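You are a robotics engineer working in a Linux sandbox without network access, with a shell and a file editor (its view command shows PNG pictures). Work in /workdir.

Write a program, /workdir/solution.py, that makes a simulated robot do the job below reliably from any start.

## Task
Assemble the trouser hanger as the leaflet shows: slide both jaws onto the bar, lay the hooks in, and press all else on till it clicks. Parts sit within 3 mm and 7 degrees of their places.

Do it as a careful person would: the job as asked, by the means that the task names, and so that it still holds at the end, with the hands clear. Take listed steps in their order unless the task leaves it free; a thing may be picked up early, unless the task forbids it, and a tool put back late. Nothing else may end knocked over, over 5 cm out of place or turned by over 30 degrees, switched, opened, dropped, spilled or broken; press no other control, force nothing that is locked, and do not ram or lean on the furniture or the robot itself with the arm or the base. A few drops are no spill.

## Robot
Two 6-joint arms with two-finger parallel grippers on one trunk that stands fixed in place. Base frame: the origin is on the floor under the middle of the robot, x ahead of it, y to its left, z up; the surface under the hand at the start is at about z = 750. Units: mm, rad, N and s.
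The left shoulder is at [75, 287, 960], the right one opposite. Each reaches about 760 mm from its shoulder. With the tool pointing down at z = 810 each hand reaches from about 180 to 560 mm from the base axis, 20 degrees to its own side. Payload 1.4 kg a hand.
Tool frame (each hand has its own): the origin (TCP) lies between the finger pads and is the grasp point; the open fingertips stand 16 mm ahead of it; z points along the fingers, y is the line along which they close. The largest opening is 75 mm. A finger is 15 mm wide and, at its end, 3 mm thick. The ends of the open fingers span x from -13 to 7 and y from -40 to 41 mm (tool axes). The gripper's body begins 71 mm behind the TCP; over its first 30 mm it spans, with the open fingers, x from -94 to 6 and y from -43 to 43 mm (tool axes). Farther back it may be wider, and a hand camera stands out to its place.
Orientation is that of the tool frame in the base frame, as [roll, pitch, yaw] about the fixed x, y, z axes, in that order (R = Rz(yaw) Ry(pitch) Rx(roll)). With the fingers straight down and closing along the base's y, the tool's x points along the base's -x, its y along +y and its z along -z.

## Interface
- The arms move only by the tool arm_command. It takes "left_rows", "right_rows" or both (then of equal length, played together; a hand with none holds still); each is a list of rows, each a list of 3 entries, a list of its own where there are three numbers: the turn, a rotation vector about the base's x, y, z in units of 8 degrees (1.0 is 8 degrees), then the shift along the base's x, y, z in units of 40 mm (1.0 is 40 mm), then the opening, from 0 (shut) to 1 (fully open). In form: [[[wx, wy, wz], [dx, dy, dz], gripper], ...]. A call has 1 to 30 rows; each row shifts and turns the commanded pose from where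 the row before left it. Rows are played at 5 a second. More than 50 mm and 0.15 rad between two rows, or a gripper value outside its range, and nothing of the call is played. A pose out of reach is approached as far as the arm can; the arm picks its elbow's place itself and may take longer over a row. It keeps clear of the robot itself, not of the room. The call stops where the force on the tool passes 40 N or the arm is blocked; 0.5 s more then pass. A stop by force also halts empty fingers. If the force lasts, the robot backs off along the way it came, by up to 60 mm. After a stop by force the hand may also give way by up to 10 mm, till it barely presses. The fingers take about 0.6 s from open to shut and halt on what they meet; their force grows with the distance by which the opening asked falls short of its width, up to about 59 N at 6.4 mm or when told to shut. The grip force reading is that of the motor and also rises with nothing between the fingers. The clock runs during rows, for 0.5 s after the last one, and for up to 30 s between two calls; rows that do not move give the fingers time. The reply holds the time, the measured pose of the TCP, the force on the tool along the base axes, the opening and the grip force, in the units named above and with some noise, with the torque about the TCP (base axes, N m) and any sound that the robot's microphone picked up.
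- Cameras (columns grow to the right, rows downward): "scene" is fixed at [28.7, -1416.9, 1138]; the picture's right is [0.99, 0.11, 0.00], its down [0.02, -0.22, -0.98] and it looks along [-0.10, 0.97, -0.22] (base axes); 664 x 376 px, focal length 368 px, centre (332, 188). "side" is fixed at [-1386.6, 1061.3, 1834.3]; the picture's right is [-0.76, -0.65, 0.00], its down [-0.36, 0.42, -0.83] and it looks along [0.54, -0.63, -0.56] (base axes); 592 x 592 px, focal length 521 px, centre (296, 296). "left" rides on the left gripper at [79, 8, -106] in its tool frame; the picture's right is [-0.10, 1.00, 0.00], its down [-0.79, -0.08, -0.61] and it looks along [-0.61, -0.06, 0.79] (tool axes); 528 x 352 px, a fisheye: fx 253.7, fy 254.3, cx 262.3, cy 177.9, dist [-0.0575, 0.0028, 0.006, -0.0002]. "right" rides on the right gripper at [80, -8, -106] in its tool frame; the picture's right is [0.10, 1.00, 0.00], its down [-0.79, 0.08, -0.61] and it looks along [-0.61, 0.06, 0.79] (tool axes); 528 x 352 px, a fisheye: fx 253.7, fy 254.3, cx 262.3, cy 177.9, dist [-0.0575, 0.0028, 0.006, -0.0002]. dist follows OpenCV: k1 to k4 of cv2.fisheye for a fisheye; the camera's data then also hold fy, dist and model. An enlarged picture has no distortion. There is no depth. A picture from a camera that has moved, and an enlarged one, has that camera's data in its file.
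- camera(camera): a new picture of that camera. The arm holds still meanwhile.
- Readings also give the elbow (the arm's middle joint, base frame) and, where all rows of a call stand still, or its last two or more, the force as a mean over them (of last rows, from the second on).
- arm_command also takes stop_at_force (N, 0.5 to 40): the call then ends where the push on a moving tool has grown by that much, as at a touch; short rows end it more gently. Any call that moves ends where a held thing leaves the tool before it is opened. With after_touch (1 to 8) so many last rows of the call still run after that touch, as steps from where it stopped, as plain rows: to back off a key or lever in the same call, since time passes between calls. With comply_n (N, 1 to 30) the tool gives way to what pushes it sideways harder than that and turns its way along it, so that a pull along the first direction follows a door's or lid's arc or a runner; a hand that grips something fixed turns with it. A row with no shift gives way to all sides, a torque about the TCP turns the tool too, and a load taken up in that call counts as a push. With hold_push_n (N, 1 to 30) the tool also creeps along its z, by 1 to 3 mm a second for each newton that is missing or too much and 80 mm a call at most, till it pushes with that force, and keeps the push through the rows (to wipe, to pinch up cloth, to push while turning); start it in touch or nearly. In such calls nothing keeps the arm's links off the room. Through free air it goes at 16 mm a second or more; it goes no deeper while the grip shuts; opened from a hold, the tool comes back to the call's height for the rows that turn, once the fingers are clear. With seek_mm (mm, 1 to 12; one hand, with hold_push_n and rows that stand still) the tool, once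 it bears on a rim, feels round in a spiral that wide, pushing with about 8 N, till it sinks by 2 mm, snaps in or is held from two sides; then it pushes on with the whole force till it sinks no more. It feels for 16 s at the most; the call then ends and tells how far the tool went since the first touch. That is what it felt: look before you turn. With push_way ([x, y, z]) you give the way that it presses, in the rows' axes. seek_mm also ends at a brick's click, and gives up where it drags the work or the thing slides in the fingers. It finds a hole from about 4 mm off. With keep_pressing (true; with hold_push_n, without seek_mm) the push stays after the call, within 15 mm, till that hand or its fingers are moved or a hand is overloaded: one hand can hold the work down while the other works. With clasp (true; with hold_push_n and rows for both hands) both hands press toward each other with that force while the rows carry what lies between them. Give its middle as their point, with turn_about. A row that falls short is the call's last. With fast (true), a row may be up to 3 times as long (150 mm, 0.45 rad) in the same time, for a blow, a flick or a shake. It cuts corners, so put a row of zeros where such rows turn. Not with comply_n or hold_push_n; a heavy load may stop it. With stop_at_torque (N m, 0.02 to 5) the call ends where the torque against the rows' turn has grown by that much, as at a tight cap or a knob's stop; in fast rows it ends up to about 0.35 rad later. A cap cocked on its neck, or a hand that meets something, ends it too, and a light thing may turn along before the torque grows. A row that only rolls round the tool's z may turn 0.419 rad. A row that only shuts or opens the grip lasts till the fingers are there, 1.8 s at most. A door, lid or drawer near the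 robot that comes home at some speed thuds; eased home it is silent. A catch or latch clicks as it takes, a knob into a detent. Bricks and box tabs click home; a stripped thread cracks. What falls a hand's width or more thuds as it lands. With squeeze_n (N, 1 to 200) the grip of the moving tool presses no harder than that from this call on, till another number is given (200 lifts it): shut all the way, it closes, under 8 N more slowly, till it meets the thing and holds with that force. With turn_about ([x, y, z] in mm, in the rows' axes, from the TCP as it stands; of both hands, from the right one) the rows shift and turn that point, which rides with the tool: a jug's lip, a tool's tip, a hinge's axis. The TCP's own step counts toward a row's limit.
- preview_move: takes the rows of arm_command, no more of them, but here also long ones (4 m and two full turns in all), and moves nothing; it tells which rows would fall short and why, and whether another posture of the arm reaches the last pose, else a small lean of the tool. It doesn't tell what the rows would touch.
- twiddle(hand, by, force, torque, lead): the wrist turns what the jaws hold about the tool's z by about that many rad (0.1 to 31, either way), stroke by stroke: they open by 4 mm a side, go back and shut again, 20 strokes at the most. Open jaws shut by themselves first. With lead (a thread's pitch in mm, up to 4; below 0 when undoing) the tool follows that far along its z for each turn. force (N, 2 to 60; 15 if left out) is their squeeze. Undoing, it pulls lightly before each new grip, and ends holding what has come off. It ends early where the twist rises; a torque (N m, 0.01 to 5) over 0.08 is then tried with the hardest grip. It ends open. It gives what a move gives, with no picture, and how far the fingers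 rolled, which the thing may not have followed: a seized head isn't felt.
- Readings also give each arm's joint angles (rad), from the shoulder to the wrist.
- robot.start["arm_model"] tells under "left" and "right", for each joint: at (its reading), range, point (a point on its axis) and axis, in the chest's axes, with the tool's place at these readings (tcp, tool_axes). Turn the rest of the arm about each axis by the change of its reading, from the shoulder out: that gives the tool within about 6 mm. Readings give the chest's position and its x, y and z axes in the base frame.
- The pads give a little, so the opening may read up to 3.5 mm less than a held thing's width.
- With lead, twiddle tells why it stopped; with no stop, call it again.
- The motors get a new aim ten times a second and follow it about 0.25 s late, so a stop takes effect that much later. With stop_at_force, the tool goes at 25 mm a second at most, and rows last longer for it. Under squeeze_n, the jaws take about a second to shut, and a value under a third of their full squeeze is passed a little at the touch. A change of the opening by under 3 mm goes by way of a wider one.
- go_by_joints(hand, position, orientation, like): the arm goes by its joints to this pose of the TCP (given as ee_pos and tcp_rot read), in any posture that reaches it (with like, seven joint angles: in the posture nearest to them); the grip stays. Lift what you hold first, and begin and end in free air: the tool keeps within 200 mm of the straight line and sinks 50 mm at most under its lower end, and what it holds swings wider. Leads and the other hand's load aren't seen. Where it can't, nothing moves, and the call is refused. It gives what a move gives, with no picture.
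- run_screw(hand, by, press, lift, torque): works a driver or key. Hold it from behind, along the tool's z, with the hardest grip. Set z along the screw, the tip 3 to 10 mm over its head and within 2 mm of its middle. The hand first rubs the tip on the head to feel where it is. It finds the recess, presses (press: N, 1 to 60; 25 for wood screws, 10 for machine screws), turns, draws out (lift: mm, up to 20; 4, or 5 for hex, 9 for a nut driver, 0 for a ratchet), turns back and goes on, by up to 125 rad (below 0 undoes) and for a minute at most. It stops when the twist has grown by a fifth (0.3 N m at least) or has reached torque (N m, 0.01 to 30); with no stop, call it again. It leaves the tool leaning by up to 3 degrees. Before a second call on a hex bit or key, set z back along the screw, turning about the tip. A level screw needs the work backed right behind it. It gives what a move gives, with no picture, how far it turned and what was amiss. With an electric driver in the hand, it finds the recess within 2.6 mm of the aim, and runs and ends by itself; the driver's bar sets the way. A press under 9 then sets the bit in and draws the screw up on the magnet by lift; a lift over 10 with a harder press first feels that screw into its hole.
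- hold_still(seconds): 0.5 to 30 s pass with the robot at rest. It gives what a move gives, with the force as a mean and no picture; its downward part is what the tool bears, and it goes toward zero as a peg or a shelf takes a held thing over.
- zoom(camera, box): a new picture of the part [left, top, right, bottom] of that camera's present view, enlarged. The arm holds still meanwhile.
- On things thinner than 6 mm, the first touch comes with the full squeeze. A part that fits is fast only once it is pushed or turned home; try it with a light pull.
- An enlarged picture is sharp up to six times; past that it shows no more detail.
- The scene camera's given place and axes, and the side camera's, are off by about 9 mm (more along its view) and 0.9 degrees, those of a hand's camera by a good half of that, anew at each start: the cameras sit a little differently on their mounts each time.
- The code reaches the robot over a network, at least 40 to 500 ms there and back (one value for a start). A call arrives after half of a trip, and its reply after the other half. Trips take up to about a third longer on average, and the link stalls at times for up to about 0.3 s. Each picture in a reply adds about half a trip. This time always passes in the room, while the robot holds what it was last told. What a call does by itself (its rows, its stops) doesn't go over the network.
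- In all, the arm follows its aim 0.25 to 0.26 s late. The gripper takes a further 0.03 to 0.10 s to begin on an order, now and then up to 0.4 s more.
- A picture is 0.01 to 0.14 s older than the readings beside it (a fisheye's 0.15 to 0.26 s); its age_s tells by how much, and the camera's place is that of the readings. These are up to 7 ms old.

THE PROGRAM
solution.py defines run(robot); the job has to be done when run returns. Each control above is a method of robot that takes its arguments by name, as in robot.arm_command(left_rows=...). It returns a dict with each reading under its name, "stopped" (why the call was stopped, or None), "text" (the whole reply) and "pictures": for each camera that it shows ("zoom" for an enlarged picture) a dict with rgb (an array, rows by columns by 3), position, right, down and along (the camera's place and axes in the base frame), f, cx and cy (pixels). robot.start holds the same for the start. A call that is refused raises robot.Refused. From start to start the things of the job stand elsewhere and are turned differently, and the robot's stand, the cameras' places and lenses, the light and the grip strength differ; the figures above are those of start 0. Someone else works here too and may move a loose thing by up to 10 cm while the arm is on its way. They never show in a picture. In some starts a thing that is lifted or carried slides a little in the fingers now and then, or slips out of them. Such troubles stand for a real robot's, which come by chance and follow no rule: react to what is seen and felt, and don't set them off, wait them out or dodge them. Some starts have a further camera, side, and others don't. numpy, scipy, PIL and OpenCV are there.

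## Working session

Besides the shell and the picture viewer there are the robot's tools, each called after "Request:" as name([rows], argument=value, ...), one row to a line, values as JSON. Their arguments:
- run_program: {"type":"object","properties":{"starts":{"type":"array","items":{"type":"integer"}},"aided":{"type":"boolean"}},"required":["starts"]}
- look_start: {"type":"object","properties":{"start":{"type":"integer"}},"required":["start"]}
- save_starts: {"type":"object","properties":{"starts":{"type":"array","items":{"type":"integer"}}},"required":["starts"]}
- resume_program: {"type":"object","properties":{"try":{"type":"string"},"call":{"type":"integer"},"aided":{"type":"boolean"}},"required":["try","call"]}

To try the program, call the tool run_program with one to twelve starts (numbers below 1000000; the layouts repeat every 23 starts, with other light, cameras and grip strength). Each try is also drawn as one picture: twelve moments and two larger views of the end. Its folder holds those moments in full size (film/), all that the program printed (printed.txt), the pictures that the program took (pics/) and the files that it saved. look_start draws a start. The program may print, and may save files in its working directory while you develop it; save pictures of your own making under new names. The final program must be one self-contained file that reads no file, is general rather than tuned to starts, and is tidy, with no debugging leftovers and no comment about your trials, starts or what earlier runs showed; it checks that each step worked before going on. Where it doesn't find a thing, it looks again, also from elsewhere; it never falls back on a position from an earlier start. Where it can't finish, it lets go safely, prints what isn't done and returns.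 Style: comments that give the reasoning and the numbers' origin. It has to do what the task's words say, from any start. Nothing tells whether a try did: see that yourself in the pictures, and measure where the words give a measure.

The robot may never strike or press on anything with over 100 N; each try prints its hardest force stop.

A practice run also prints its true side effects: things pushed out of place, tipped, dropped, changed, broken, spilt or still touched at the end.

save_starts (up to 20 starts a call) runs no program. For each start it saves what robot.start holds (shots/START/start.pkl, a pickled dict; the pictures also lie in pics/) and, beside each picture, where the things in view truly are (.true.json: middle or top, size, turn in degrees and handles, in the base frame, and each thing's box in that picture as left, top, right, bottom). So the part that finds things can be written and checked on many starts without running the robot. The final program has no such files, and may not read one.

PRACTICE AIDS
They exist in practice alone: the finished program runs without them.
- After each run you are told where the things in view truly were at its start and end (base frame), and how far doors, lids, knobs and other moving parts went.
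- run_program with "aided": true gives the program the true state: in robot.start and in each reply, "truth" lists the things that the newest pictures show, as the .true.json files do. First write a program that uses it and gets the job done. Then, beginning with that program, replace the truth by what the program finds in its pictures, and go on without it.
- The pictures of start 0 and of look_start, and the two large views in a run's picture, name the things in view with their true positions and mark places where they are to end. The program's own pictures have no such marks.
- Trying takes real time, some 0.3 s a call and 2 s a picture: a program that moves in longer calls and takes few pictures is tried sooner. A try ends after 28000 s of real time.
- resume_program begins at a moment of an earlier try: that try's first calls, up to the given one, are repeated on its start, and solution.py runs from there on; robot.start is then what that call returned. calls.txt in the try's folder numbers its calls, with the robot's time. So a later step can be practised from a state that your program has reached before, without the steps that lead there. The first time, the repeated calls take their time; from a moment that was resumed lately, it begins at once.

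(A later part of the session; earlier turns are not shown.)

```bash
cd /workdir; cat src/00_head.py src/10_geometry.py src/25_kinds.py src/40_arm.py
```

```text
"""Assembles the trouser hanger with two soft arms and their hand cameras.

Units are mm, rad, N and s unless a name says otherwise.  A pose is a 4 x 4 matrix.
"""
import collections
import contextlib
import functools
import itertools
import math

import cv2
import numpy as np
from scipy.spatial import ConvexHull
from scipy.spatial.transform import Rotation

TABLE = 750.0  # height of the bench; the arms are calibrated against this plane
UP = np.array([0.0, 0.0, 1.0])
# --------------------------------------------------------------------------------------
# Poses
# --------------------------------------------------------------------------------------

def unit(v):
    v = np.asarray(v, float)
    return v / np.linalg.norm(v, axis=-1, keepdims=True)


def wrap(angle, period=2 * np.pi):
    return (angle + period / 2) % period - period / 2


def rot(vector):
    return cv2.Rodrigues(np.asarray(vector, float))[0]


def rotvec(R):
    return Rotation.from_matrix(R).as_rotvec()


def pose(R=None, p=(0, 0, 0)):
    T = np.eye(4)
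    if R is not None:
        T[:3, :3] = R
    T[:3, 3] = p
    return T


def shift(x=0.0, y=0.0, z=0.0):
    return pose(p=(x, y, z))


def flat(x, y, yaw):
    """Pose of something that lies level on the bench."""
    return pose(rot(yaw * UP), (x, y, TABLE))


def inv(T):
    return pose(T[:3, :3].T, -T[:3, :3].T @ T[:3, 3])


def apply(T, points):
    return np.asarray(points, float) @ T[:3, :3].T + T[:3, 3]


def yaw_of(T):
    return math.atan2(T[1, 0] - T[0, 1], T[0, 0] + T[1, 1])


def motion(pivot, change):
    """The rigid motion that shifts `pivot` by change[:3] and turns about it by change[3:]."""
    R = rot(change[3:])
    return pose(R, pivot + np.asarray(change[:3]) - R @ pivot)


def turned(T, pivot, angle):
    """Pose T turned about the vertical through `pivot`."""
    return motion(pivot, [0, 0, 0, 0, 0, angle]) @ T


def skew(v):
    return np.array([[0, -v[2], v[1]], [v[2], 0, -v[0]], [-v[1], v[0], 0]])
# --------------------------------------------------------------------------------------
# The kinds of part, and how each can be gripped
# --------------------------------------------------------------------------------------

# A hold, in the part's axes: the middle of the faces that are pinched, the height of the fingers' lowest
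# point, the direction in which they close (degrees from x), and whether it leaves room to seat the part.
Hold = collections.namedtuple("Hold", "x y z closing width seats askew", defaults=[False, 0])


class Kind:
    """`period` is the turn, in degrees, after which the part looks and fits the same."""

    def __init__(self, name, count, shape, period, holds):
        self.name, self.count, self.shape, self.period, self.holds = name, count, shape, period, holds
        self.upright = self

    def __str__(self):
        return self.name


class Fallen(Kind):
    """A kind of part that has fallen over by a quarter turn about its x (0) or y (1) axis.
    Its hold closes along that axis, so that the hand can turn it back."""

    def __init__(self, kind, axis, how):
        turn = pose(rot(np.eye(3)[axis] * np.pi / 2))
        size = np.abs(apply(turn, kind.shape.high - kind.shape.low))
        fall = shift(z=size[2] / 2) @ turn @ shift(*-kind.shape.middle)
        colour = kind.shape.colour.replace("steel", "mirror")  # upright steel faces show nothing but the mat
        shape = Shape(colour, outlines(kind.shape, fall), fillet=kind.shape.fillet)
        hold = Hold(0, 0, max(size[2] / 2 - 4, 3), 90 * axis, round(size[axis]))
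        super().__init__(f"{kind.upright} {how}", 0, shape, 360 if kind.upright is kind else 180, [hold])
        self.upright, self.axis = kind.upright, np.eye(3)[axis]


def fallen_kinds(kind, axis):
    on_end = Fallen(kind, axis, "on end")
    return [on_end, Fallen(on_end, axis, "on its back"), Fallen(kind, 1 - axis, "on its side")]


def ring_holds(y, radius, band_degrees):
    across = [Hold(0, y, 3, closing, 2 * radius + 8, closing == 0) for closing in (0, -18, -36)]
    return across + [Hold(*arc(y, radius, degrees, degrees, 1)[0], 3, degrees, 8) for degrees in band_degrees]


FRAME = Kind("frame", 1, frame_shape(), 360, [Hold(0, 27, 3, 0, 28)] + [Hold(x, 0, 3, 90, 16) for x in (-68, 68)])
SMALL_HOOK = Kind("small hook", 1, small_hook_shape(), 360, ring_holds(-46, 14, ()) + [Hold(0, -10, 3, 0, 14)])
LARGE_HOOK = Kind("large hook", 1, large_hook_shape(), 360,
                  ring_holds(88, 24, range(30, 180, 30)) + [Hold(0, 37, 3, 0, 7)])
BUTTON = Kind("button", 1, button_shape(), 15, [Hold(0, 0, 3.5, 0, 22, True)])
COVER = Kind("neck cover", 1, cover_shape(), 180, [Hold(0, 0, 4.5, 0, 35, True), Hold(0, 0, 4.5, 90, 27)])
JAW = Kind("jaw", 2, jaw_shape(), 360, [Hold(0, 0, 11.5, 0, 36, True), Hold(0, 0, 5, 90, 20)])
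PAD = Kind("pad", 2, pad_shape(), 180, [Hold(0, 0, 3.3, 0, 22, True), Hold(0, 0, 2.5, 90, 14, False)])
STOP = Kind("end stop", 2, stop_shape(), 180, [Hold(0, 0, 5, 90, 20, True), Hold(0, 0, 5, 0, 16)])
LEVER = Kind("lever", 2, lever_shape(), 360,
             [Hold(0, -25, 2, 0, 25, True), Hold(0, 13, 2, 0, 34), Hold(0, -50, 2, 0, 34)])
SPRING = Kind("spring", 2, spring_shape(), 180, [Hold(0, 0, 12, 0, 29, True), Hold(0, 0, 10, 90, 12)])
KINDS = [FRAME, SMALL_HOOK, LARGE_HOOK, BUTTON, COVER, JAW, PAD, STOP, LEVER, SPRING]
FALLEN = fallen_kinds(SPRING, 0) + fallen_kinds(STOP, 1) + fallen_kinds(COVER, 0)  # the others are too flat to tip
# --------------------------------------------------------------------------------------
# The arms
# --------------------------------------------------------------------------------------

CARRY = 36.0  # parts are carried so low, 12 mm over the tallest, that one that slips has no far way to fall


class Setback(Exception):
    """A step did not work; it may be tried again after a fresh look."""


@contextlib.contextmanager
def reported():
    try:
        yield
    except Setback as setback:
        print(setback)


class Kinematics:
    """One arm as its readings describe it.  The third of its seven readings belongs to no joint."""

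    JOINTS = [0, 1, 3, 4, 5, 6]

    def __init__(self, model, chest):
        self.q0 = np.array(model["at"])[self.JOINTS]
        self.low, self.high = np.array(model["range"])[self.JOINTS].T
        self.points = np.array(model["point"])[self.JOINTS] + chest
        self.axes = unit(np.array(model["axis"])[self.JOINTS])
        self.tool0 = pose(Rotation.from_matrix(np.array(model["tool_axes"]).T).as_matrix(), model["tcp"] + chest)
        P, A = self.points, self.axes
        wrist = P[5] + A[5] * ((P[4] - P[5]) @ A[5])
        self.wrist = apply(inv(self.tool0), wrist)
        self.shoulder = np.array([*P[0, :2], P[1, 2]])
        self.out, self.upper, self.fore, self.drop = (
            np.linalg.norm(a - b) for a, b in ((P[1], self.shoulder), (P[2], P[1]), (P[3], P[2]), (wrist, P[3])))
        # `inverse` reckons with angles of its own; this ties their zeros and senses to the readings.
        self.sense, self.zero = np.ones(6), np.zeros(6)
        here = self.inverse(self.tool0)
        self.sense = np.sign([(self.inverse(self.forward(self.q0 + 0.01 * e)) - here) @ e for e in np.eye(6)])
        self.zero = self.q0 - self.sense * here

    def chain(self, q):
        """The tool's pose, and a point and the direction of each joint's axis."""
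        T, points, axes = np.eye(4), [], []
        for point, axis, angle in zip(self.points, self.axes, q - self.q0):
            points.append(T[:3, :3] @ point + T[:3, 3])
            axes.append(T[:3, :3] @ axis)
            R = rot(axis * angle)
            T = T @ pose(R, point - R @ point)
        return T @ self.tool0, np.array(points), np.array(axes)

    def forward(self, q):
        return self.chain(q)[0]

    def jacobian(self, q, point):
        """Shift and turn, for each joint, of a point that is given in the tool's axes."""
        T, points, axes = self.chain(q)
        return np.vstack([np.cross(axes, apply(T, point) - points).T, axes.T])

    def inverse(self, T):
        """Swing, shoulder, elbow, and the wrist's pitch, side bend and roll, for one pose or an array of them.
        For a pose out of reach the elbow comes out straight."""
        x, y, z = (np.moveaxis(T[..., :3, k], -1, 0) for k in range(3))
        wrist = np.moveaxis(T[..., :3, :3] @ self.wrist + T[..., :3, 3] - self.shoulder, -1, 0)
        swing = np.arctan2(wrist[1], wrist[0])
        c, s = np.cos(swing), np.sin(swing)
        pitch = np.arctan2(z[0] * c + z[1] * s, -z[2])
        side = np.arcsin(np.clip(z[1] * c - z[0] * s, -1, 1))
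        ahead = np.array([c * np.cos(pitch), s * np.cos(pitch), np.sin(pitch)])
        out = np.hypot(wrist[0], wrist[1]) - self.out - self.drop * np.sin(pitch)
        up = wrist[2] + self.drop * np.cos(pitch)
        cosine = np.clip((out ** 2 + up ** 2 - self.upper ** 2 - self.fore ** 2) / (2 * self.upper * self.fore), -1, 1)
        bend = np.arccos(cosine)
        lift = np.arctan2(up, out) + np.arctan2(self.fore * np.sin(bend), self.upper + self.fore * cosine)
        roll = np.arctan2(np.sum(y * ahead, axis=0), -np.sum(x * ahead, axis=0))
        return wrap(self.zero + self.sense * np.stack([swing, lift, bend, pitch - lift + bend, side, roll], axis=-1))

    def room(self, q):
        """How far the joints are from their limits."""
        return np.minimum(q - self.low, self.high - q).min(axis=-1)

    def bend(self, q):
        """How far the elbow is from straight."""
        return q[..., 2] - self.zero[2]

    def clearance(self, T):
        """The gap between the hand and the robot's own crossbeam, whose upper front edge runs at x = 143,
        z = 843, or the arm's foot.  These sizes fit the poses that `preview_move` turns down to about 10 mm."""
        balls = np.array([(79, 0, -117), (0, 45, 16), (0, -45, 16), (-85, 48, -45), (-85, -48, -45)])
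        x, y, z = np.moveaxis(T[..., :3, :3] @ balls.T + T[..., :3, 3:], -2, 0)
        beam = np.hypot(np.maximum(x - 143, 0), np.maximum(z - 843, 0)) - [43, 20, 20, 20, 20]
        foot = np.hypot(x[..., 0] - self.shoulder[0], y[..., 0] - self.shoulder[1]) - 85
        return np.minimum(beam.min(axis=-1), foot)


def camera_pose(picture):
    axes = np.array([picture["right"], picture["down"], picture["along"]]).T
    return pose(Rotation.from_matrix(axes).as_matrix(), picture["position"])


def hand_pose(tip, heading, lean=0.0):
    """The tool with its fingertips at `tip`, facing away from its camera along `heading`, and leaning so
    that the tips are ahead of the wrist."""
    R = rot(heading * UP) @ rot([0, -lean, 0]) @ np.diag([-1.0, 1.0, -1.0])
    return pose(R, tip - R @ TIP)


class Arm:
    """One arm.  Poses are true ones: the readings, corrected by the calibration in `errors`."""

    # How far a joint's aim has to lead it before it turns, forwards and backwards: its friction, measured
    # as the lag in slow moves.  At the fingertips that is 2 mm (wrist) to 12 mm (shoulder).
    FRICTION = np.array([[9, 19, 13, 13, 13, 16], [9, 25, 20, 14, 13, 16]]) / 1000
    # Measured likewise: the lead that one short pulse needs, and the share of any excess by which the joint turns.
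    BREAKAWAY = np.array([13, 29, 22, 16, 20, 20]) / 1000
    YIELD = np.array([0.41, 0.41, 0.41, 0.33, 0.33, 0.36])
    # Swing and elbow are never pulsed; if they creep, their aims are held back by this share of it.
    HOLD_BACK = np.array([0.6, 0, 0.6, 0, 0, 0])
    MOST_BIAS = np.array([8, 11, 25, 11, 11, 11]) / 1000
    STIFFNESS = np.array([80, 80, 80, 10, 10, 10]) * 1000.0  # N mm for each rad that the aim leads
    # What the calibration finds, and how large each error is expected to be.
    OFFSETS, SAG, STAND, MOUNT = slice(0, 6), slice(6, 12), slice(12, 18), slice(18, 24)
    SPREAD = np.array([0.04] * 6 + [0.03] * 6 + [6, 6, 4, 0.012, 0.012, 0.012] + [0.5] * 3 + [0.01] * 3)
    HAND_MASS_AT = (-30, 0, -100)
    RAISE = np.array([0, -1, 0, 1, 0, 0])  # the shoulder lifts, and the wrist keeps the hand's pitch

    def __init__(self, robot, side):
        self.robot, self.side = robot, side
        self.sign = 1 if side == "left" else -1
        self.kin = Kinematics(robot.start["arm_model"][side], np.round(robot.start["chest position"]))
        self.aim = self.kin.tool0.copy()  # the commanded pose, from which the next row goes on
        self.errors = np.zeros(len(self.SPREAD))
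        self.aim_is_sure = True
        self.breakaway = self.BREAKAWAY
        self.bias = np.zeros(6)  # the lead that makes up for weight which the motors do not allow for
        self.clicks = self.pops = 0  # how often a part was heard to click home, and to come out again
        self.load = None
        self.read(robot.start)
        self.opening = 75.0
        self.lens = robot.start["pictures"][side]
        self.stated_mount = inv(self.kin.forward(self.q)) @ camera_pose(self.lens)
        self.set_mount(self.stated_mount)

    # ---- where the hand is

    def read(self, reply):
        R = Rotation.from_euler("xyz", reply[self.side + "_tcp_rot"]).as_matrix()
        self.q = self.kin.inverse(pose(R, reply[self.side + "_ee_pos"]))  # finer than the joints' own readings
        self.posture, self.width = reply[self.side + "_joint angles"], reply[self.side + "_grip_width"]

    def listen(self, reply):
        heard = reply.get("heard") or ""
        self.clicks += heard.count("snap")
        self.pops += heard.count("pop")
        return reply

    def leverage(self, q):
        """The lever of the hand's weight on each joint, in units of 400 mm; the joints sag by it."""
        return -self.kin.jacobian(q, self.HAND_MASS_AT)[2] / 400

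    def true_joints(self, q):
        return q + self.errors[self.OFFSETS] + self.errors[self.SAG] * self.leverage(q)

    @property
    def stand(self):
        return motion(self.kin.shoulder, self.errors[self.STAND])

    def tool(self, q):
        return self.stand @ self.kin.forward(self.true_joints(q))

    @property
    def T(self):
        return self.tool(self.q)

    @property
    def tip(self):
        return apply(self.T, TIP)

    def camera(self, q):
        return self.tool(q) @ motion(TIP, self.errors[self.MOUNT]) @ self.mount

    def body(self):
        return Body(hand_shape(round(self.width)), self.T)

    def set_mount(self, T):
        self.mount = T
        self.camera_box = Shape("black", [apply(T, box(-16, 16, -16, 16, -28, 2))], spacing=6)

    def strain(self, T, least_bend=0.58):
        """A quick measure of how near the arm's limits the poses T are; infinite if too near for corrections.
        A nearly straight elbow turns the jitter of the aims into jerks, so that counts as a limit too."""
        true = self.kin.inverse(inv(self.stand) @ T)
        read = true - self.errors[self.OFFSETS]
        room = np.minimum(self.kin.room(true), self.kin.room(read))
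        bend = np.minimum(self.kin.bend(true), self.kin.bend(read))
        gap = self.kin.clearance(T)
        strain = (0.2 / np.maximum(room, 0.1) + (np.maximum(1.05 - bend, 0) / 0.3) ** 2
                  + (np.maximum(50 - gap, 0) / 20) ** 2)
        return np.where((room > 0.12) & (bend > least_bend) & (gap > 18), strain, np.inf)

    def solve(self, T):
        """The readings at which the tool truly has pose T, or None."""
        true = self.kin.inverse(inv(self.stand) @ T)
        q = true - self.errors[self.OFFSETS]
        q = q - self.errors[self.SAG] * self.leverage(q)
        return q if min(self.kin.room(q), self.kin.bend(q) - 0.2, self.kin.bend(true) - 0.1) > 0 else None

    # ---- pictures

    def picture(self):
        return View(self.listen(self.robot.camera(camera=self.side))["pictures"][self.side], self.camera(self.q))

    def zoom(self, centre, radius):
        """An enlarged picture of a ball.  A box of 88 px is the sixfold enlargement that is still sharp."""
        wide = View(self.lens, self.camera(self.q))
        half = np.clip(1.1 * radius / np.linalg.norm(centre - wide.eye) * wide.focal[0], 44, wide.size.min() / 2)
        middle = np.clip(wide.project(centre), half, wide.size - half)
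        corners = [int(round(c)) for c in (*(middle - half), *(middle + half))]
        picture = self.listen(self.robot.zoom(camera=self.side, box=corners))["pictures"]["zoom"]
        return View(picture, wide.T)

    # ---- moves

    def play(self, aims, opening=None, **options):
        """Sends one row for each set of joint angles, or more where a row would be too long."""
        self.opening = self.opening if opening is None else float(np.clip(opening, 0, 75))
        rows = []
        for T in (self.kin.forward(q + self.bias) for q in aims):
            turn, step = rotvec(T[:3, :3] @ self.aim[:3, :3].T), T[:3, 3] - self.aim[:3, 3]
            count = int(max(np.linalg.norm(turn) / 0.149, np.linalg.norm(step) / 49.5)) + 1
            rows += [[(np.degrees(turn) / 8 / count).tolist(), (step / 40 / count).tolist(), self.opening / 75]] * count
            self.aim = T
        for first in range(0, len(rows), 30):
            reply = self.robot.arm_command(**{self.side + "_rows": rows[first:first + 30]}, **options)
            self.read(self.listen(reply))
            if reply["stopped"] or "out of reach" in reply["text"]:
                self.aim_is_sure = False
            if reply["stopped"]:
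                self.aim = self.kin.forward(self.q)
                raise Setback(f"the {self.side} arm was stopped: {reply['stopped']}")

    def renew_aim(self):
        """Sets the commanded pose outright.  Rows only add to it, so it drifts from what is reckoned here."""
        T = self.kin.forward(self.q)
        try:
            reply = self.robot.go_by_joints(hand=self.side, position=T[:3, 3].tolist(), like=list(self.posture),
                                            orientation=Rotation.from_matrix(T[:3, :3]).as_euler("xyz").tolist())
        except self.robot.Refused:
            return
        self.read(self.listen(reply))
        self.aim, self.aim_is_sure = T, not reply["stopped"]

    def lead(self, q, direction):
        friction = np.where(direction > 0, *self.FRICTION)
        friction[1] += 0.026 * (self.leverage(q)[1] - 0.75)  # the shoulder's grows with its load
        return friction * direction

    def follow(self, path, opening=None):
        """Runs the joints along a path, each aim leading by the joint's friction, and ends without lead,
        because only an unstrained arm truly is where its readings put it."""
        aims, direction, last = [], np.zeros(6), self.q
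        for q in path:
            direction = np.clip(direction + (q - last) / 0.004, -1, 1)
            aims.append(q + self.lead(q, direction))
            last = q
        self.play(aims + [aims[-1]] * 2 + [last], opening)

    def joints_for(self, T):
        q = self.solve(T)
        if q is None:
            raise Setback(f"a place is out of the {self.side} arm's reach")
        return q

    def above(self, T, height):
        """Pose T raised, and drawn in a little if the arm is at full stretch."""
        inward = unit((self.kin.shoulder - T[:3, 3])[:2])
        poses = [shift(*inward * back, height) @ T for back in (0, 5, 10, 20, 40)]
        return next((T for T in poses if self.strain(T, 0.5) < np.inf), poses[0])

    def glide(self, T, opening=None, step=9.0):
        """A short, nearly straight move.  It ends some 2 mm off, since friction varies."""
        q = self.joints_for(T)
        count = int(max(np.linalg.norm(apply(T, TIP) - self.tip) / step, np.abs(q - self.q).max() / 0.07)) + 1
        self.follow([self.q + (q - self.q) * math.sin(s * np.pi / 2) for s in np.arange(1, count + 1) / count], opening)

    def lowest(self, T):
        """The height above the bench of the lowest point of hand and load, with the tool at pose T."""
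        load = [apply(self.load.local, self.load.shape.corners)] if self.load else []
        return apply(T, np.vstack([TIP, PALM, self.camera_box.corners, *load]))[:, 2].min() - TABLE

    def rise(self, height=CARRY):
        if self.lowest(self.T) < height - 4:
            self.glide(self.above(self.T, height - self.lowest(self.T)))
        if not self.aim_is_sure:
            self.renew_aim()

    def travel(self, T, opening=None):
        """Goes by the joints to pose T or, if that is low, to carrying height above it."""
        self.rise()
        self.bias = 0.6 * self.bias  # it belongs partly to the posture
        T = self.above(T, max(0, CARRY - self.lowest(T)))
        start, end = self.q, self.joints_for(T)
        heights = self.lowest(self.T), self.lowest(T)
        count = int(max(np.abs(end - start) / [0.07, 0.07, 0.11, 0.1, 0.1, 0.1])) + 2
        path = []
        for k in range(1, count):
            s = k / count - 0.4 * math.sin(2 * np.pi * k / count) / (2 * np.pi)
            q = start + (end - start) * s
            for _ in range(2):
                rate = self.kin.jacobian(q, TIP)[2] @ self.RAISE
                q = q + (np.interp(s, (0, 1), heights) - self.lowest(self.tool(q))) / rate * self.RAISE
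            path.append(np.clip(q, self.kin.low + 0.03, self.kin.high - 0.03))
        self.follow(path + [end], opening)
        self.renew_aim()

    def pulse(self, step, extra=0.0):
        """Turns some joints by a few mrad with a short pulse past their friction, while all others stick."""
        before = self.q
        size = self.breakaway + extra + np.abs(step) / self.YIELD
        size[1] += (0.029 if step[1] > 0 else 0.069) * (self.leverage(before)[1] - 0.75)  # lowering, lifting
        self.play([before + size * np.sign(step), before])
        self.add_bias(-self.HOLD_BACK * (self.q - before))
        return self.q - before

    def add_bias(self, change):
        self.bias = np.clip(self.bias + change, -self.MOST_BIAS, self.MOST_BIAS)

    def trim(self, goal, point, level, height, degrees, pulses=14):
        """Brings a point of the tool to where it is in the pose `goal`, within the three tolerances.
        The wrist's joints have the finest steps, so they do all but the height, which the shoulder does."""
        clicks = self.clicks
        for left in range(pulses, -1, -1):
            T = self.T
            miss = np.r_[apply(goal, point) - apply(T, point), rotvec(goal[:3, :3] @ T[:3, :3].T)[2]]
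            aside = np.linalg.norm(miss[:2])
            lift = miss[2] > height or (miss[2] < -height and aside < level + 2)  # only down when over the spot
            roll = abs(miss[3]) > np.radians(degrees)
            if aside < level and not lift and not roll:
                return True
            if not left or self.clicks != clicks:
                break
            rows, joints = [0, 1] + [2] * int(lift) + [3] * int(roll), [3, 4] + [1] * int(lift) + [5] * int(roll)
            J = self.kin.jacobian(self.q, point)[[0, 1, 2, 5]]
            step = np.zeros(6)
            miss = np.clip(miss, [-5, -5, -4, -0.05], [5, 5, 4, 0.05])
            step[joints] = np.clip(np.linalg.lstsq(J[np.ix_(rows, joints)], miss[rows], rcond=None)[0], -0.04, 0.04)
            step[3:5] *= np.linalg.norm(J[:2, 3:5], axis=0) * np.abs(step[3:5]) > 0.5 * level
            done = self.pulse(step) * np.sign(step)
            # Friction and weight change from place to place, so each pulse corrects their estimates.
            short = (np.abs(step) - done + np.where(done < 0.0008, 0.0015, 0)) / self.YIELD * (step != 0)
            self.add_bias(0.25 * short * np.sign(step))
            self.breakaway = np.clip(self.breakaway + 0.12 * short, 0.6 * self.BREAKAWAY, 1.6 * self.BREAKAWAY)
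        return False

    def descent(self, point):
        """How far out a point of the tool starts, for each mm that the shoulder alone is to lower it."""
        rate = self.kin.jacobian(self.q, point)[:3, 1]
        return rate[:2] / rate[2]

    def tap(self, depth):
        """Lowers the hand by about `depth` with the shoulder alone.  False at a click, or if it bears on
        something, in that even a pulse worth 4 N more does not move it."""
        start, clicks = self.tip[2], self.clicks
        step = -depth / self.kin.jacobian(self.q, TIP)[2, 1] * np.eye(6)[1]
        for extra in (0, 0.007, 0.018):
            self.pulse(step, extra)
            if start - self.tip[2] > 0.45 or self.clicks > clicks:
                return self.clicks == clicks
        return False

    def push(self, force, point=TIP):
        """The leads with which the joints press down on what the hand touches, none of them giving way."""
        return -force * self.kin.jacobian(self.q, point)[2] / self.STIFFNESS + self.lead(self.q, np.eye(6)[1])

    def press(self, force, point=TIP):
        self.play([self.q + self.push(share * force, point) for share in (0.15, 0.4, 0.7, 1, 1, 1, 0.5)] + [self.q])

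    def fingers(self, opening, **options):
        self.play([self.q] * 3, opening, **options)
```

```bash
cd /workdir; cat src/50_bench.py src/70_handling.py
```

```text
# --------------------------------------------------------------------------------------
# What is known of the bench
# --------------------------------------------------------------------------------------

class Part(Body):
    def __init__(self, kind, T, propped=False):
        super().__init__(kind.shape, T)
        self.kind = kind
        self.seat = None  # its place in the hanger, once it is there
        self.stay = object()  # stands for its present stay at one spot; renewed whenever it may have moved
        self.sighting = None
        self.propped = propped  # it leans on another part

    def __str__(self):
        return self.kind.name

    def touched(self):
        self.stay, self.sighting = object(), None


def in_the_way(parts, convex_outlines, gap):
    """The parts that, seen from above, come nearer than `gap` to one of the outlines."""
    hulls = [ConvexHull(outline[:, :2]).equations for outline in convex_outlines]
    return [part for part in parts if any(
        (apply(part.T, part.shape.points[::4])[:, :2] @ h[:, :2].T + h[:, 2]).max(axis=1).min() < gap for h in hulls)]


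def overlap(a, b):
    return np.linalg.norm(a.centre - b.centre) < a.shape.radius + b.shape.radius and any(
        in_the_way([one], outlines(other.shape, other.T), -1.5) for one, other in ((a, b), (b, a)))


def levelled(T, eye, middle):
    """Pose T, slid along the line of sight till it lies on the bench: a picture tells distance least well."""
    centre = apply(T, middle)
    x, y, _ = eye + (centre - eye) * (TABLE + middle[2] - eye[2]) / (centre[2] - eye[2])
    return flat(x, y, yaw_of(T)) @ shift(*-middle[:2])


Sighting = collections.namedtuple("Sighting", "arm q shape stay relative share", defaults=[0.9])


def calibrate(arms, sightings):
    """Finds the arms' errors such that each part lies on the bench, and at one spot for all who saw it."""
    size = len(Arm.SPREAD)
    marks, records = {}, []
    for s in sightings:
        long = s.shape.radius > 100  # both ends of the frame count, as it also shows its direction well
        for k, point in enumerate([(0, 0, 8)] + [(x, 0, 6) for x in (-140, 140)] if long else [s.shape.middle]):
            records.append((s, point, marks.setdefault((s.stay, k), len(marks))))
    spots = np.full((len(marks), 2), np.nan)
    for softness in (12, 4, 3):
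        H = np.diag(np.r_[np.tile(1 / Arm.SPREAD ** 2, len(arms)), np.full(spots.size, 1e-6)])
        gradient = np.r_[np.concatenate([-arm.errors / Arm.SPREAD ** 2 for arm in arms]), np.zeros(spots.size)]
        for _, group in itertools.groupby(records, lambda record: id(record[0].q)):
            group = list(group)
            arm, q = group[0][0][:2]
            camera, leverage = arm.camera(q), arm.leverage(q)
            tool, points, axes = arm.kin.chain(arm.true_joints(q))
            for s, point, mark in group:
                seen = apply(camera @ s.relative, point)
                if np.isnan(spots[mark, 0]):
                    spots[mark] = seen[:2]
                joints = np.cross(axes, seen - points).T
                J = np.hstack([joints, joints * leverage, np.eye(3), -skew(seen - arm.kin.shoulder), tool[:3, :3],
                               -skew(seen - apply(tool, TIP)) @ tool[:3, :3], -np.eye(3)[:, :2]])
                # Distance follows from the apparent size, whose edges are good to about 0.1 mm.
                ray, distance = unit(seen - camera[:3, 3]), np.linalg.norm(seen - camera[:3, 3])
                noise_along = distance * (0.004 + 0.12 / s.shape.radius)
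                W = np.linalg.inv((0.5 + 0.002 * distance) ** 2 * np.eye(3) + noise_along ** 2 * np.outer(ray, ray))
                miss = np.r_[spots[mark], TABLE + point[2]] - seen
                W /= 1 + miss @ W @ miss / softness ** 2 if arm.errors.any() else 1
                index = np.r_[arms.index(arm) * size + np.arange(size), len(arms) * size + 2 * mark + np.arange(2)]
                H[np.ix_(index, index)] += J.T @ W @ J
                gradient[index] += J.T @ W @ miss
        change = np.linalg.solve(H, gradient)
        for k, arm in enumerate(arms):
            arm.errors = arm.errors + change[k * size:(k + 1) * size]
        spots += change[len(arms) * size:].reshape(-1, 2)


def find_fingertips(arm):
    """Where the camera sits, from where it sees the fingertips: (share of edges found, its pose in the tool)."""
    view = arm.zoom(arm.tip, 48)
    view.T = arm.stated_mount
    tips = Body(fingertips_shape(arm.width), np.eye(4))
    roots = Body(Shape("black", finger_pieces(arm.width - 3, [(3, -20, 8, 8)] + FINGER[2:]), spacing=20), np.eye(4))
    roots.ride_on(tips)
    results = []
    for farther in (0, -4, 4, -8, 8, -12, 12):
        tips.T = pose(p=farther * unit(TIP - view.eye))
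        for reach in (18, 4):
            tips.T = best_of(search(view, tips, [roots], reach))[1]
        share = fit(view, tips, [roots], [9, 9, 9, 0.3, 0.3, 0.5], TIP, (2, 2, 1.2, 0.7, 0.5, 0.4)).share
        results.append((share, inv(tips.T) @ view.T))
    return best_of(results)


class Bench:
    """The parts that were found, and a map of where bare mat has been seen."""

    CELL, CORNER, CELLS = 2.0, np.array([0.0, -750.0]), (500, 750)

    def __init__(self, arms):
        self.arms, self.parts, self.sightings, self.last_seen = arms, [], [], {}
        self.mat = np.zeros(self.CELLS, np.uint8)

    def cells(self, points):
        index = np.clip((points[:, :2] - self.CORNER) // self.CELL, 0, np.array(self.CELLS) - 1).astype(int)
        return index[:, 0], index[:, 1]

    def paint(self, layer, points, value, margin):
        hull = cv2.convexHull(np.stack(self.cells(points)[::-1], axis=1).astype(np.int32))
        cv2.fillConvexPoly(layer, hull, value)
        cv2.polylines(layer, [hull], True, value, max(1, round(2 * margin / self.CELL)))

    def loose(self, kind):
        return [part for part in self.parts if part.kind is kind and part.carrier is None]

    def riders(self, base):
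        return [rider for part in self.parts if part.carrier is base for rider in (part, *self.riders(part))]

    def missing(self):
        return [kind for kind in KINDS if sum(part.kind.upright is kind for part in self.parts) < kind.count]

    def note_mat(self, view, hand):
        """Glare, parts and fingers can only hide the mat, so one picture that shows it is enough."""
        shown = cv2.erode(((likeness(view.image, "mat") > 0.5) & ~view.silhouette([hand], 3)).astype(np.uint8), None)
        index = np.argwhere(self.mat == 0)
        points = np.c_[(index + 0.5) * self.CELL + self.CORNER, np.full(len(index), TABLE)]
        steep = np.linalg.norm(points - view.eye, axis=1) < 1.8 * (view.eye[2] - TABLE)
        index, pixels = index[steep], view.project(points[steep])
        inside = view.inside(pixels)
        self.mat[tuple(index[inside].T)] = shown[tuple(pixels[inside].astype(int).T[::-1])]

    def note(self, arm, part, relative, share):
        """Takes in a sighting of a part that lies on the bench; it also serves to calibrate the arm."""
        part.sighting = Sighting(arm, arm.q, part.shape, part.stay, relative, share)
        self.sightings.append(part.sighting)
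        calibrate(self.arms, self.sightings)
        for known in self.parts:
            if known.sighting is not None:
                camera = known.sighting.arm.camera(known.sighting.q)
                known.T = levelled(camera @ known.sighting.relative, camera[:3, 3], known.shape.middle)

    def scan(self, arm, again=False):
        """Examines the patches in the hand's view; those of known parts only if asked to look `again`."""
        wide = arm.picture()
        if not again:
            self.forget_absent(wide, arm.body())
        known = [arm.body()] + ([] if again else self.parts)
        patches = [(colour, wide.project(patch)) for colour, patch in blobs(wide, known)]
        below = wide.project(wide.eye - UP)
        # The nearest come first: what they tell of the arm's errors helps with the others.
        for colour, pixels in sorted(patches, key=lambda p: np.linalg.norm(p[1].mean(axis=0) - below)):
            wide.T = arm.camera(arm.q)
            patch = wide.on_plane(pixels, TABLE + 8)
            centre, radius = enclosing_ball(patch)
            area = cv2.contourArea(patch[:, :2].astype(np.float32))
            part_sized = 80 < area < 9000 and radius < (190 if area > 2500 else 70)
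            if not part_sized or np.linalg.norm(centre - wide.eye) > min(1.8 * (wide.eye[2] - TABLE), 430):
                continue
            if not (again or self.missing() or np.linalg.norm((centre - arm.tip)[:2]) < radius + 50):
                continue
            view = arm.zoom(centre, radius + 15)
            fallen = [] if again else [kind for kind in FALLEN if kind.upright in self.missing()]
            found = recognise(view, colour, patch, KINDS + fallen, [arm.body()])
            if found:
                share, kind, T = found
                part = self.identify(Part(kind, levelled(T, view.eye, kind.shape.middle)), arm, again)
                if part is not None:
                    self.note(arm, part, inv(view.T) @ T, share)
        wide.T = arm.camera(arm.q)
        if not again:
            self.note_mat(wide, arm.body())
        return wide

    def comb(self, arm, kind, place):
        """Searches round a place by edges alone, for a part that forms no patch of its own because it touches
        something or stands in front of it."""
        postures, others = [kind] + [k for k in FALLEN if k.upright is kind], [arm.body()] + self.parts
        on_mat = cv2.dilate(self.mat, np.ones((15, 15), np.uint8))
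        view = arm.zoom(place, 125)
        view.image[view.silhouette(others, 3)] = np.median(view.image[likeness(view.image, "mat") > 0.5], axis=0)
        guesses, found = [], []
        for posture, x, y in itertools.product(postures, range(-80, 81, 40), range(-80, 81, 40)):
            shape = posture.shape
            start = Body(shape, flat(place[0] + x, place[1] + y, 0) @ shift(*-shape.middle[:2]))
            score, T = best_of(search(view, start, [], 24, range(0, posture.period, 15), None, 6 / shape.radius ** 0.6))
            guesses.append((score * on_mat[self.cells(apply(T, [shape.middle]))][0], apply(T, shape.middle)))
        spots = [place]
        for _, spot in sorted(guesses, key=lambda guess: -guess[0]):
            if len(spots) < 5 and all(np.linalg.norm(spot - other) > 12 for other in spots):
                spots.append(spot)
        for spot in spots:
            view = arm.zoom(spot, kind.shape.radius + 20)
            for posture in postures:
                found += [(share, Part(posture, levelled(body.T, view.eye, body.shape.middle)))
                          for share, body in find(view, posture, spot, 14, others) if body.T[2, 3] < TABLE + 8]
                start = Body(posture.shape, shift(z=5) @ flat(*spot[:2], 0) @ shift(*-posture.shape.middle[:2]))
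                share, body = find_propped(view, [start], others, 14, range(0, posture.period, 15))
                if in_the_way(self.parts, outlines(body.shape, body.T), 1):
                    found.append((share - 0.12, Part(posture, body.T, propped=True)))  # a freer fit finds more edges
        twins = [part for part in self.parts if part.kind.upright is kind]
        found = [(share, part) for share, part in found
                 if share > 0.72 and all(np.linalg.norm(part.centre - twin.centre) > 15 for twin in twins)]
        note('comb', [(round(s, 2), str(p), p.propped, p.centre.round()) for s, p in sorted(found, key=lambda f: -f[0])[:4]])
        if found:
            self.add(best_of(found)[1])

    def lose(self, part):
        self.parts.remove(part)
        self.last_seen[part.kind.upright] = part.centre

    def forget_absent(self, view, hand):
        """Drops the loose parts in whose places the picture shows bare mat."""
        mat = likeness(view.image, "mat")
        for part in [p for p in self.parts if p.carrier is None and p.kind is not FRAME]:
            if np.linalg.norm(part.centre - view.eye) < 350 and share_in_sight(view, part, [hand]) > 0.9 \
                    and (mat[view.silhouette([part], 1)] > 0.5).mean() > (0.97 if part.kind.upright is SPRING else 0.8):
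                self.lose(part)

    def identify(self, new, arm, surveying):
        """The known part that the new one is, give or take the arms' errors, or else the new one itself."""
        distance = {part: np.linalg.norm(part.centre - new.centre) for part in self.loose(new.kind)}
        for part in sorted(distance, key=distance.get):
            in_this_picture = part.sighting is not None and part.sighting.q is arm.q
            turn = wrap(np.degrees(yaw_of(part.T) - yaw_of(new.T)), new.kind.period)
            if distance[part] < (10 if in_this_picture else 45) and abs(turn) < 10:
                return part
        if not surveying:
            if any(part.carrier is not arm and part.shape.radius > new.shape.radius and overlap(part, new)
                   for part in self.parts):
                return None
            if new.kind.upright not in self.missing():  # one too many: the nearest must have been moved here
                moved = min(distance, key=distance.get, default=None)
                if moved is None or distance[moved] > 130:
                    return None
                moved.touched()
                return moved
        return self.add(new)

    def add(self, part):
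        self.parts.append(part)
        if part.kind.upright not in self.missing():
            self.last_seen.pop(part.kind.upright, None)
        return part

    def weed(self):
        """A part that is half hidden may be taken for another.  Keeps what was seen most often and best."""
        support = collections.Counter()
        for sighting in self.sightings:
            support[sighting.stay] += sighting.share ** 4 * sighting.shape.radius ** 0.5
        candidates, self.parts = sorted(self.parts, key=lambda part: -support[part.stay]), []
        for part in candidates:
            if part.kind in self.missing() and not any(overlap(part, other) for other in self.parts):
                self.parts.append(part)
        self.sightings = [s for s in self.sightings if any(s.stay is part.stay for part in self.parts)]
# --------------------------------------------------------------------------------------
# Handling: looking round, taking a part up and putting it down
# --------------------------------------------------------------------------------------

# Fingertips' place, heading and lean (degrees) of the left hand; the right one mirrors them.  Together the
# views show all of the bench that the arms can reach, most of it twice, and the postures are varied enough
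# to calibrate the arms.
SURVEY = [((330, 70, 920), -20, 0), ((260, 200, 900), 10, 0), ((340, 250, 900), 40, 0), ((400, 170, 850), 65, 5),
          ((490, 250, 880), 30, 5), ((560, 250, 920), 30, 25), ((450, 310, 880), -40, 0)]
PARKED = ((230, 460, 900), 45, 0)


def mirrored(arm, tip, heading, lean):
    return hand_pose(np.array(tip) * [1, arm.sign, 1], arm.sign * np.radians(heading), np.radians(lean))


def nearest_equal(kind, T, like):
    return min(equal_poses(kind, T), key=lambda equal: np.linalg.norm((equal - like)[:3, :3]))


class Handling:
    def __init__(self, robot):
        self.arms = [Arm(robot, side) for side in ("left", "right")]
        self.bench = Bench(self.arms)
        self.grip_in_use = None
        self.searches = collections.Counter()

    def park(self, arm):
        T = mirrored(arm, *PARKED)
        if np.linalg.norm(arm.T[:3, 3] - T[:3, 3]) > 40:
            arm.travel(T)

    def go(self, arm, T, opening=None):
        """Only one arm is over the work at a time."""
        self.park(self.arms[arm is self.arms[0]])
        arm.travel(T, opening)

    def approach(self, arm, T, opening=None):
        """Goes over a place and makes sure that nothing has been moved there meanwhile."""
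        self.go(arm, T, opening)
        before = {part: part.centre for part in self.bench.parts}
        self.bench.scan(arm)
        for part in self.bench.parts:
            if np.linalg.norm(part.centre - before.get(part, np.inf)) > 8 \
                    and np.linalg.norm(part.centre - arm.tip) < part.shape.radius + 90:
                self.grip_in_use = None  # no fault of the grip
                raise Setback(f"the {part} has been moved")

    def survey(self):
        views = []
        for arm in self.arms:
            best = 0.0
            for station in SURVEY:
                with reported():  # a picture from wherever the hand got to serves as well
                    self.go(arm, mirrored(arm, *station), 75 if best < 0.88 else 0)
                if best < 0.88:
                    share, mount = find_fingertips(arm)
                    if share > max(best, 0.5):
                        best = share
                        arm.set_mount(mount)
                views.append((arm, arm.q, arm.body().shape, self.bench.scan(arm, again=True)))
        self.bench.weed()
        for arm, q, hand, view in views:
            view.T = arm.camera(q)
            self.bench.note_mat(view, Body(hand, arm.tool(q)))

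    def viewpoints(self, point, height=130):
        """Arms and poses from which to look at a place from several sides."""
        for arm in sorted(self.arms, key=lambda arm: np.linalg.norm(point - arm.kin.shoulder)):
            x, y, _ = point - arm.kin.shoulder
            for turn in (0, 0.9, -0.9):
                heading = math.atan2(y, x) + turn
                for lean in (0, 0.2, 0.4, 0.6):
                    back = 1.3 * height * math.tan(lean) * np.array([math.cos(heading), math.sin(heading)])
                    T = hand_pose(np.r_[point[:2] - back, TABLE + height], heading, lean)
                    if arm.strain(T) < np.inf:
                        yield arm, T
                        break

    def look_for(self, kind):
        """Looks where the part was last seen, then everywhere, and from other places than before."""
        self.searches[kind] += 1
        places = [(self.bench.last_seen[kind], 4)] if kind in self.bench.last_seen else []
        aside = 35 * (self.searches[kind] % 3 - 1)
        places += [(np.array([x, y + aside, TABLE]), 1) for y in (420, 140, -140, -420) for x in (330, 520, 680)]
        for place, count in places:
            for arm, T in itertools.islice(self.viewpoints(place), count):
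                self.go(arm, T, 75)
                self.bench.scan(arm)
                if kind in self.bench.missing() and (count > 1 or kind not in self.bench.last_seen):
                    self.bench.comb(arm, kind, place)
                if kind not in self.bench.missing():
                    del self.searches[kind]
                    return
        raise Setback(f"the {kind} is not to be found")

    def locate(self, arm, part, reach=10):
        """Takes a close look at a part that lies on the bench."""
        view = arm.zoom(part.centre, part.shape.radius + reach)
        body = Body(part.shape, part.T)
        others = [arm.body()] + [other for other in self.bench.parts if other is not part]
        turns = np.arange(-2, 3) * min(3, 100 / part.shape.radius)
        body.T = best_of(search(view, body, others, reach, turns))[1]
        share = fit(view, body, others, [6, 6, 6, 1.5, 1.5, 5]).share
        if share < 0.55 and part in self.bench.parts:
            self.bench.lose(part)
        if part not in self.bench.parts:
            raise Setback(f"the {part} is no longer where it was")
        if part.propped:
            part.T = body.T
        else:
            self.bench.note(arm, part, inv(view.T) @ body.T, share)

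    def straddle(self, part, option):
        """Brings the open fingers down on both sides of a part."""
        grip = self.grip_in_use = option.grip
        arm = grip.arm

        def goal():
            return nearest_equal(part.kind, part.T, option.T) @ grip.tool

        self.approach(arm, goal(), grip.hold.width + SPARE_OPENING)
        self.locate(arm, part)
        arm.glide(shift(z=min(part.shape.high[2], 15) + 4 - grip.hold.z) @ goal())
        self.locate(arm, part, 5)
        part.touched()
        arm.trim(goal(), TIP, *((2.5, 1.5, 3) if grip.far else (0.8, 0.7, 1.5)))
        miss = arm.tip - apply(goal(), TIP)
        if np.linalg.norm(miss[:2]) > (6 if grip.far else 3) or abs(miss[2]) > 2.2:
            raise Setback(f"the fingers did not get round the {part}")

    def draw_in(self, part, take, leave):
        """A part that is held askew sits badly, so it is held gently and kept just over the mat."""
        arm = take.grip.arm
        self.straddle(part, take)
        step = leave.T[:3, 3] - take.T[:3, 3]
        part.T = shift(*step) @ part.T
        self.bench.lose(part)  # it may turn, and has to be found anew
        try:
            arm.fingers(0, squeeze_n=10)
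            end = shift(*step) @ arm.T
            arm.glide(shift(z=3) @ end, step=5)
            while arm.T[2, 3] > end[2, 3] + 0.5 and arm.tap(2):
                pass
        finally:
            arm.fingers(take.grip.hold.width + SPARE_OPENING, squeeze_n=200)
        arm.rise()

    def pick(self, part, option):
        arm, hold = option.grip.arm, option.grip.hold
        self.straddle(part, option)
        arm.fingers(0)
        if abs(arm.width - hold.width) > 5:
            if not part.seat and part.kind is not FRAME:
                self.bench.lose(part)
            raise Setback(f"the fingers missed the {part}")
        if part.seat:
            part.seat.part = None
        arm.load, arm.take, part.seat, part.propped = part, option, None, False
        part.T = nearest_equal(part.kind, part.T, option.T)
        part.ride_on(arm)
        part.local = shift(y=-apply(part.local, hold[:3])[1]) @ part.local  # closing has centred it
        arm.rise()
        self.check_load(arm, arm.zoom(part.centre, part.shape.radius + 8), 3)

    def check_load(self, arm, view, reach=2):
        """Finds how the part sits in the fingers.  Its height is known best from where it was taken up."""
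        part, others = arm.load, [arm.body()] + self.bench.parts
        before = part.T

        def refit(T, slack):
            part.T = T
            reaches = (reach, 1.5, 0.8, 0.4, 0.4)
            return fit(view, part, others, slack, apply(inv(part.local), TIP), reaches).share, part.T

        share, T = refit(before, [1.5, 1.5, 0.4, 2, 2, 3])
        if share < 0.7:  # it may have slid
            part.T = before
            slid_share, slid = refit(best_of(search(view, part, others, 7, (-4, 0, 4)))[1], [3, 3, 2, 5, 5, 4])
            share, T = best_of([(share, T), (slid_share - 0.12, slid)])
        part.T = T
        if share < 0.5 or abs(arm.width - arm.take.grip.hold.width) > 5:
            part.T = before
            raise Setback(f"the {part} has slipped")

    def let_go(self, arm, spare=SPARE_OPENING):
        part, arm.load = arm.load, None
        if part:
            part.ride_on(None)
        arm.fingers(arm.width + spare)
        arm.rise()

    def put(self, option):
        part = option.grip.arm.load
        self.set_down(option)
        self.locate(option.grip.arm, part)

    def set_down(self, option):
        arm = option.grip.arm
        part = arm.load
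        tool = nearest_equal(part.kind, option.T, option.T @ option.grip.tool @ part.local) @ inv(part.local)
        self.approach(arm, tool)
        arm.glide(shift(z=2) @ tool)
        while arm.lowest(arm.T) > -4 and arm.tap(2):
            pass
        if arm.lowest(arm.T) > 5 and not arm.aim_is_sure:
            raise Setback(f"the {arm.side} arm cannot get down there")
        self.let_go(arm)
```

```bash
cd /workdir; head -c 7000 runs/031_start36/log.txt | cut -c1-220
```

```text
[5 p1 9s] fingers left 0.63 [-3.31  0.81 12.89]
[18 p12 18s] fingers left 0.65 [-4.09  0.18 14.26]
[30 p22 25s] fingers left 0.66 [-4.3   0.07 14.51]
[42 p32 33s] fingers left 0.67 [-4.29  0.05 14.5 ]
[53 p41 41s] fingers left 0.61 [-3.47  0.63 13.19]
[65 p51 50s] fingers left 0.72 [-0.94  1.85 10.19]
[72 p56 57s] fingers left 0.6 [-2.9   0.95 12.43]
[86 p66 73s] fingers right 0.94 [-1.03 -0.57 -0.24]
[144 p112 114s]    part large hook [599.44 159.29 755.23] 178
[144 p112 114s]    part frame [453.84  44.45 759.52] -90
[144 p112 114s]    part lever [ 356.19 -335.69  755.75] 13
[144 p112 114s]    part jaw [377.23 -68.16 761.3 ] -176
[144 p112 114s]    part jaw [344.18 101.48 761.3 ] 84
[144 p112 114s]    part lever [328.68 331.62 755.75] -56
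[144 p112 114s]    part small hook [285.79 -41.74 755.47] 153
[144 p112 114s]    part end stop [522.85 275.4  757.15] 117
[144 p112 114s]    part end stop [ 514.03 -288.02  757.15] 172
[144 p112 114s]    part pad [434.72 261.74 753.85] 31
[144 p112 114s]    part neck cover [445.2  433.55 756.5 ] 10
[144 p112 114s]    part pad [ 309.99 -136.41  753.85] 110
[144 p112 114s]    part spring [ 506.28 -233.31  760.42] 102
[144 p112 114s]    part spring [562.97  51.36 760.42] 88
[144 p112 114s]    part button [631.55 -73.66 754.88] 5
[144 p112 114s] missing []
[144 p112 114s] CHECKPOINT call 144 cpu 29
[144 p112 114s] ==== advance small hook
[144 p112 114s] >> move_frame
[144 p112 114s] >> set_aside jaw ()
[144 p112 114s] >> pick jaw <right hold(0.0, 0.0, 12.0, 0.0, 36.0) lean 0 cost 0.3 at [378. -84.] -176>
[156 p117 137s] >> set_down <right hold(0.0, 0.0, 12.0, 0.0, 36.0) lean 0 cost 0.5 at [ 425. -234.] 0>
[171 p120 159s] CHECKPOINT call 171 cpu 37
[171 p120 159s] ==== advance small hook
[171 p120 159s] >> move_frame
[171 p120 159s] >> set_aside jaw ()
[171 p120 159s] >> pick jaw <left hold(0.0, 0.0, 12.0, 0.0, 36.0) lean 0 cost 0.3 at [328. 103.] 84>
[189 p125 184s]    fit refit jaw 0.95/325 [ 2.47 -0.13 -0.21] [-0.1 -0.3 -0.9]
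[189 p125 184s] >> set_down <left hold(0.0, 0.0, 12.0, 0.0, 36.0) lean 0 cost 0.3 at [342. 211.] 150>
[203 p127 202s] CHECKPOINT call 203 cpu 38
[203 p127 202s] ==== advance small hook
[203 p127 202s] >> move_frame
[203 p127 202s] >> pick frame <left hold(-68, 0, 3, 90, 16) lean 0 cost 1.0 at [441.  45.] -90>
[212 p132 214s]    fit locate frame 0.84/385 [-1.32 -0.36  1.2 ] [0.8 0.2 0.1]
[218 p132 221s] SETBACK the fingers missed the frame
[220 p132 224s] CHECKPOINT call 220 cpu 39
[220 p132 224s] ==== advance small hook
[220 p132 224s] >> move_frame
[220 p132 224s] >> pick frame <left hold(-68, 0, 3, 90, 16) lean 10 cost 1.4 at [445.  43.] -90>
[227 p136 229s]    fit locate frame 0.87/388 [-1.75  0.06  0.46] [ 0.8 -0.1  0. ]
[233 p136 236s] SETBACK the fingers missed the frame
[235 p136 240s] CHECKPOINT call 235 cpu 40
[235 p136 240s] ==== advance small hook
[235 p136 240s] >> move_frame
[235 p136 240s] >> pick frame <right hold(68, 0, 3, 90, 16) lean 10 cost 1.5 at [444.  43.] -90>
[243 p140 254s]    fit locate frame 0.91/339 [1.7  0.47 1.01] [-0.3  0.1  1.6]
[254 p142 267s] >> set_down <right hold(68, 0, 3, 90, 16) lean 10 cost 1.3 at [350. -70.] -90>
[271 p144 288s]    fit locate frame 0.88/407 [0.96 0.05 1.44] [ 0.5  0.7 -0.4]
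[271 p144 288s] CHECKPOINT call 271 cpu 41
[271 p144 288s] ==== advance small hook
[271 p144 288s] >> pick small hook <left hold(0, -46, 3, 0, 36) lean 0 cost 0.3 at [274. -68.] 153>
[286 p148 313s] SETBACK the fingers missed the small hook
[288 p148 316s] CHECKPOINT call 288 cpu 42
[288 p148 316s] ==== advance small hook
[288 p148 316s] >> look_for small hook
[294 p150 331s] CHECKPOINT call 294 cpu 43
[294 p150 331s] ==== advance small hook
[294 p150 331s] >> pick small hook <left hold(0, -46, 3, 0, 36) lean 0 cost 1.0 at [268. -66.] 151>
[310 p154 359s] REPLY {} stopped in row 8 (left hand): the held thing left the tool; the commanded pose is now the measured one
[310 p154 359s] SETBACK the left arm was stopped: stopped in row 8 (left hand): the held thing left the tool; the commanded pose is now the measured one
[311 p154 360s] CHECKPOINT call 311 cpu 43
[311 p154 360s] ==== advance small hook
[311 p154 360s] >> look_for small hook
[318 p156 375s] CHECKPOINT call 318 cpu 44
[318 p156 375s] ==== advance small hook
[318 p156 375s] >> pick small hook <left hold(0, -46, 3, 0, 36) lean -10 cost 0.5 at [274. -75.] 147>
[336 p162 403s] REPLY {} stopped in row 3 (left hand): the held thing left the tool; the commanded pose is now the measured one
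[336 p162 403s] SETBACK the left arm was stopped: stopped in row 3 (left hand): the held thing left the tool; the commanded pose is now the measured one
[340 p162 408s] CHECKPOINT call 340 cpu 45
[340 p162 408s] ==== advance small hook
[340 p162 408s] >> look_for small hook
[348 p164 425s] CHECKPOINT call 348 cpu 46
[348 p164 425s] ==== advance small hook
[348 p164 425s] >> set_aside small hook
[348 p164 425s] >> pick small hook <right hold(0, -10, 3, 0, 14) lean 0 cost 0.9 at [278. -77.] 130>
[362 p168 441s] >> set_down <right hold(0, -10, 3, 0, 14) lean 0 cost 1.1 at [ 486. -126.] 30>
[373 p171 456s] CHECKPOINT call 373 cpu 47
[373 p171 456s] ==== advance small hook
[373 p171 456s] >> pick small hook <right hold(0, -46, 3, 0, 36) lean 0 cost 0.6 at [ 487. -127.] 29>
[389 p177 478s] >> insert small hook <right hold(0, -46, 3, 0, 36) lean 0 cost 0.3 at [349. -72.] -90>
[402 p182 493s] aligned [-0.53  0.26 17.88]
[405 p182 496s] entered [ 2.13 -2.1  11.32]
[422 p188 510s] aligned [-0.69  0.68 11.26]
[424 p188 512s] entered [ 0.32 -1.08  6.3 ]
[427 p189 516s] pressed 4 [0.09 1.45 1.05]
[430 p190 520s] sits small hook 0.97 [-0.3   0.15  0.6 ] [0.67 0.4  0.3 ]
[430 p190 520s] CHECKPOINT call 430 cpu 49
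[430 p190 520s] ==== advance large hook
[430 p190 520s] >> set_aside large hook
[430 p190 520s] >> pick large hook <left hold(0.0, 112.0, 3.0, 90.0, 8.0) lean 28 cost 4.2 at [603. 222.] 178>
[436 p192 532s]    fit locate large hook 0.98/570 [-2.66 -1.11 -1.84] [0.1 0.7 0. ]
[438 p193 534s]    fit locate large hook 0.98/550 [-1.86 -0.74 -0.99] [ 0.   0.8 -0. ]
[455 p194 553s]    fit refit large hook 0.58/532 [ 4.53 -1.44 -0.32] [-1.1  1.4 -0.6]
[455 p194 553s]    fit refit large hook 0.97/532 [-7.56 -3.46  0.22] [-0.9  1.5  6.7]
[455 p194 553s] >> set_down <left hold(0.0, 112.0, 3.0, 90.0, 8.0) lean 28 cost 3.5 at [532. -33.] 60>
[468 p197 571s] CHECKPOINT call 468 cpu 51
[468 p197 571s] ==== advance large hook
[468 p197 571s] >> pick large hook <right hold(0, 88, 3, 0, 56) lean 0 cost 2.0 at [531. -25.] 60>
[492 p203 607s] >> insert large hook <right hold(0, 88, 3, 0, 56) lean 0 cost 0.7 at [352. -71.] -91>
[502 p207 620s] aligned [-0.41  1.13 10.85]
[506 p207 625s] entered [ 1.51 -1.36  4.78]
[509 p208 629s] pressed 4 [-0.5  -1.36  0.72]
[512 p209 632s] sits large hook 0.96 [-0.36 -0.48  0.5 ] [ 0.14 -0.22 -0.37]
[512 p209 632s] CHECKPOINT call 512 cpu 52
[512 p209 632s] ==== advance button
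[512 p209 632s] >> set_aside button
[512 p209 632s] >> pick butt
```

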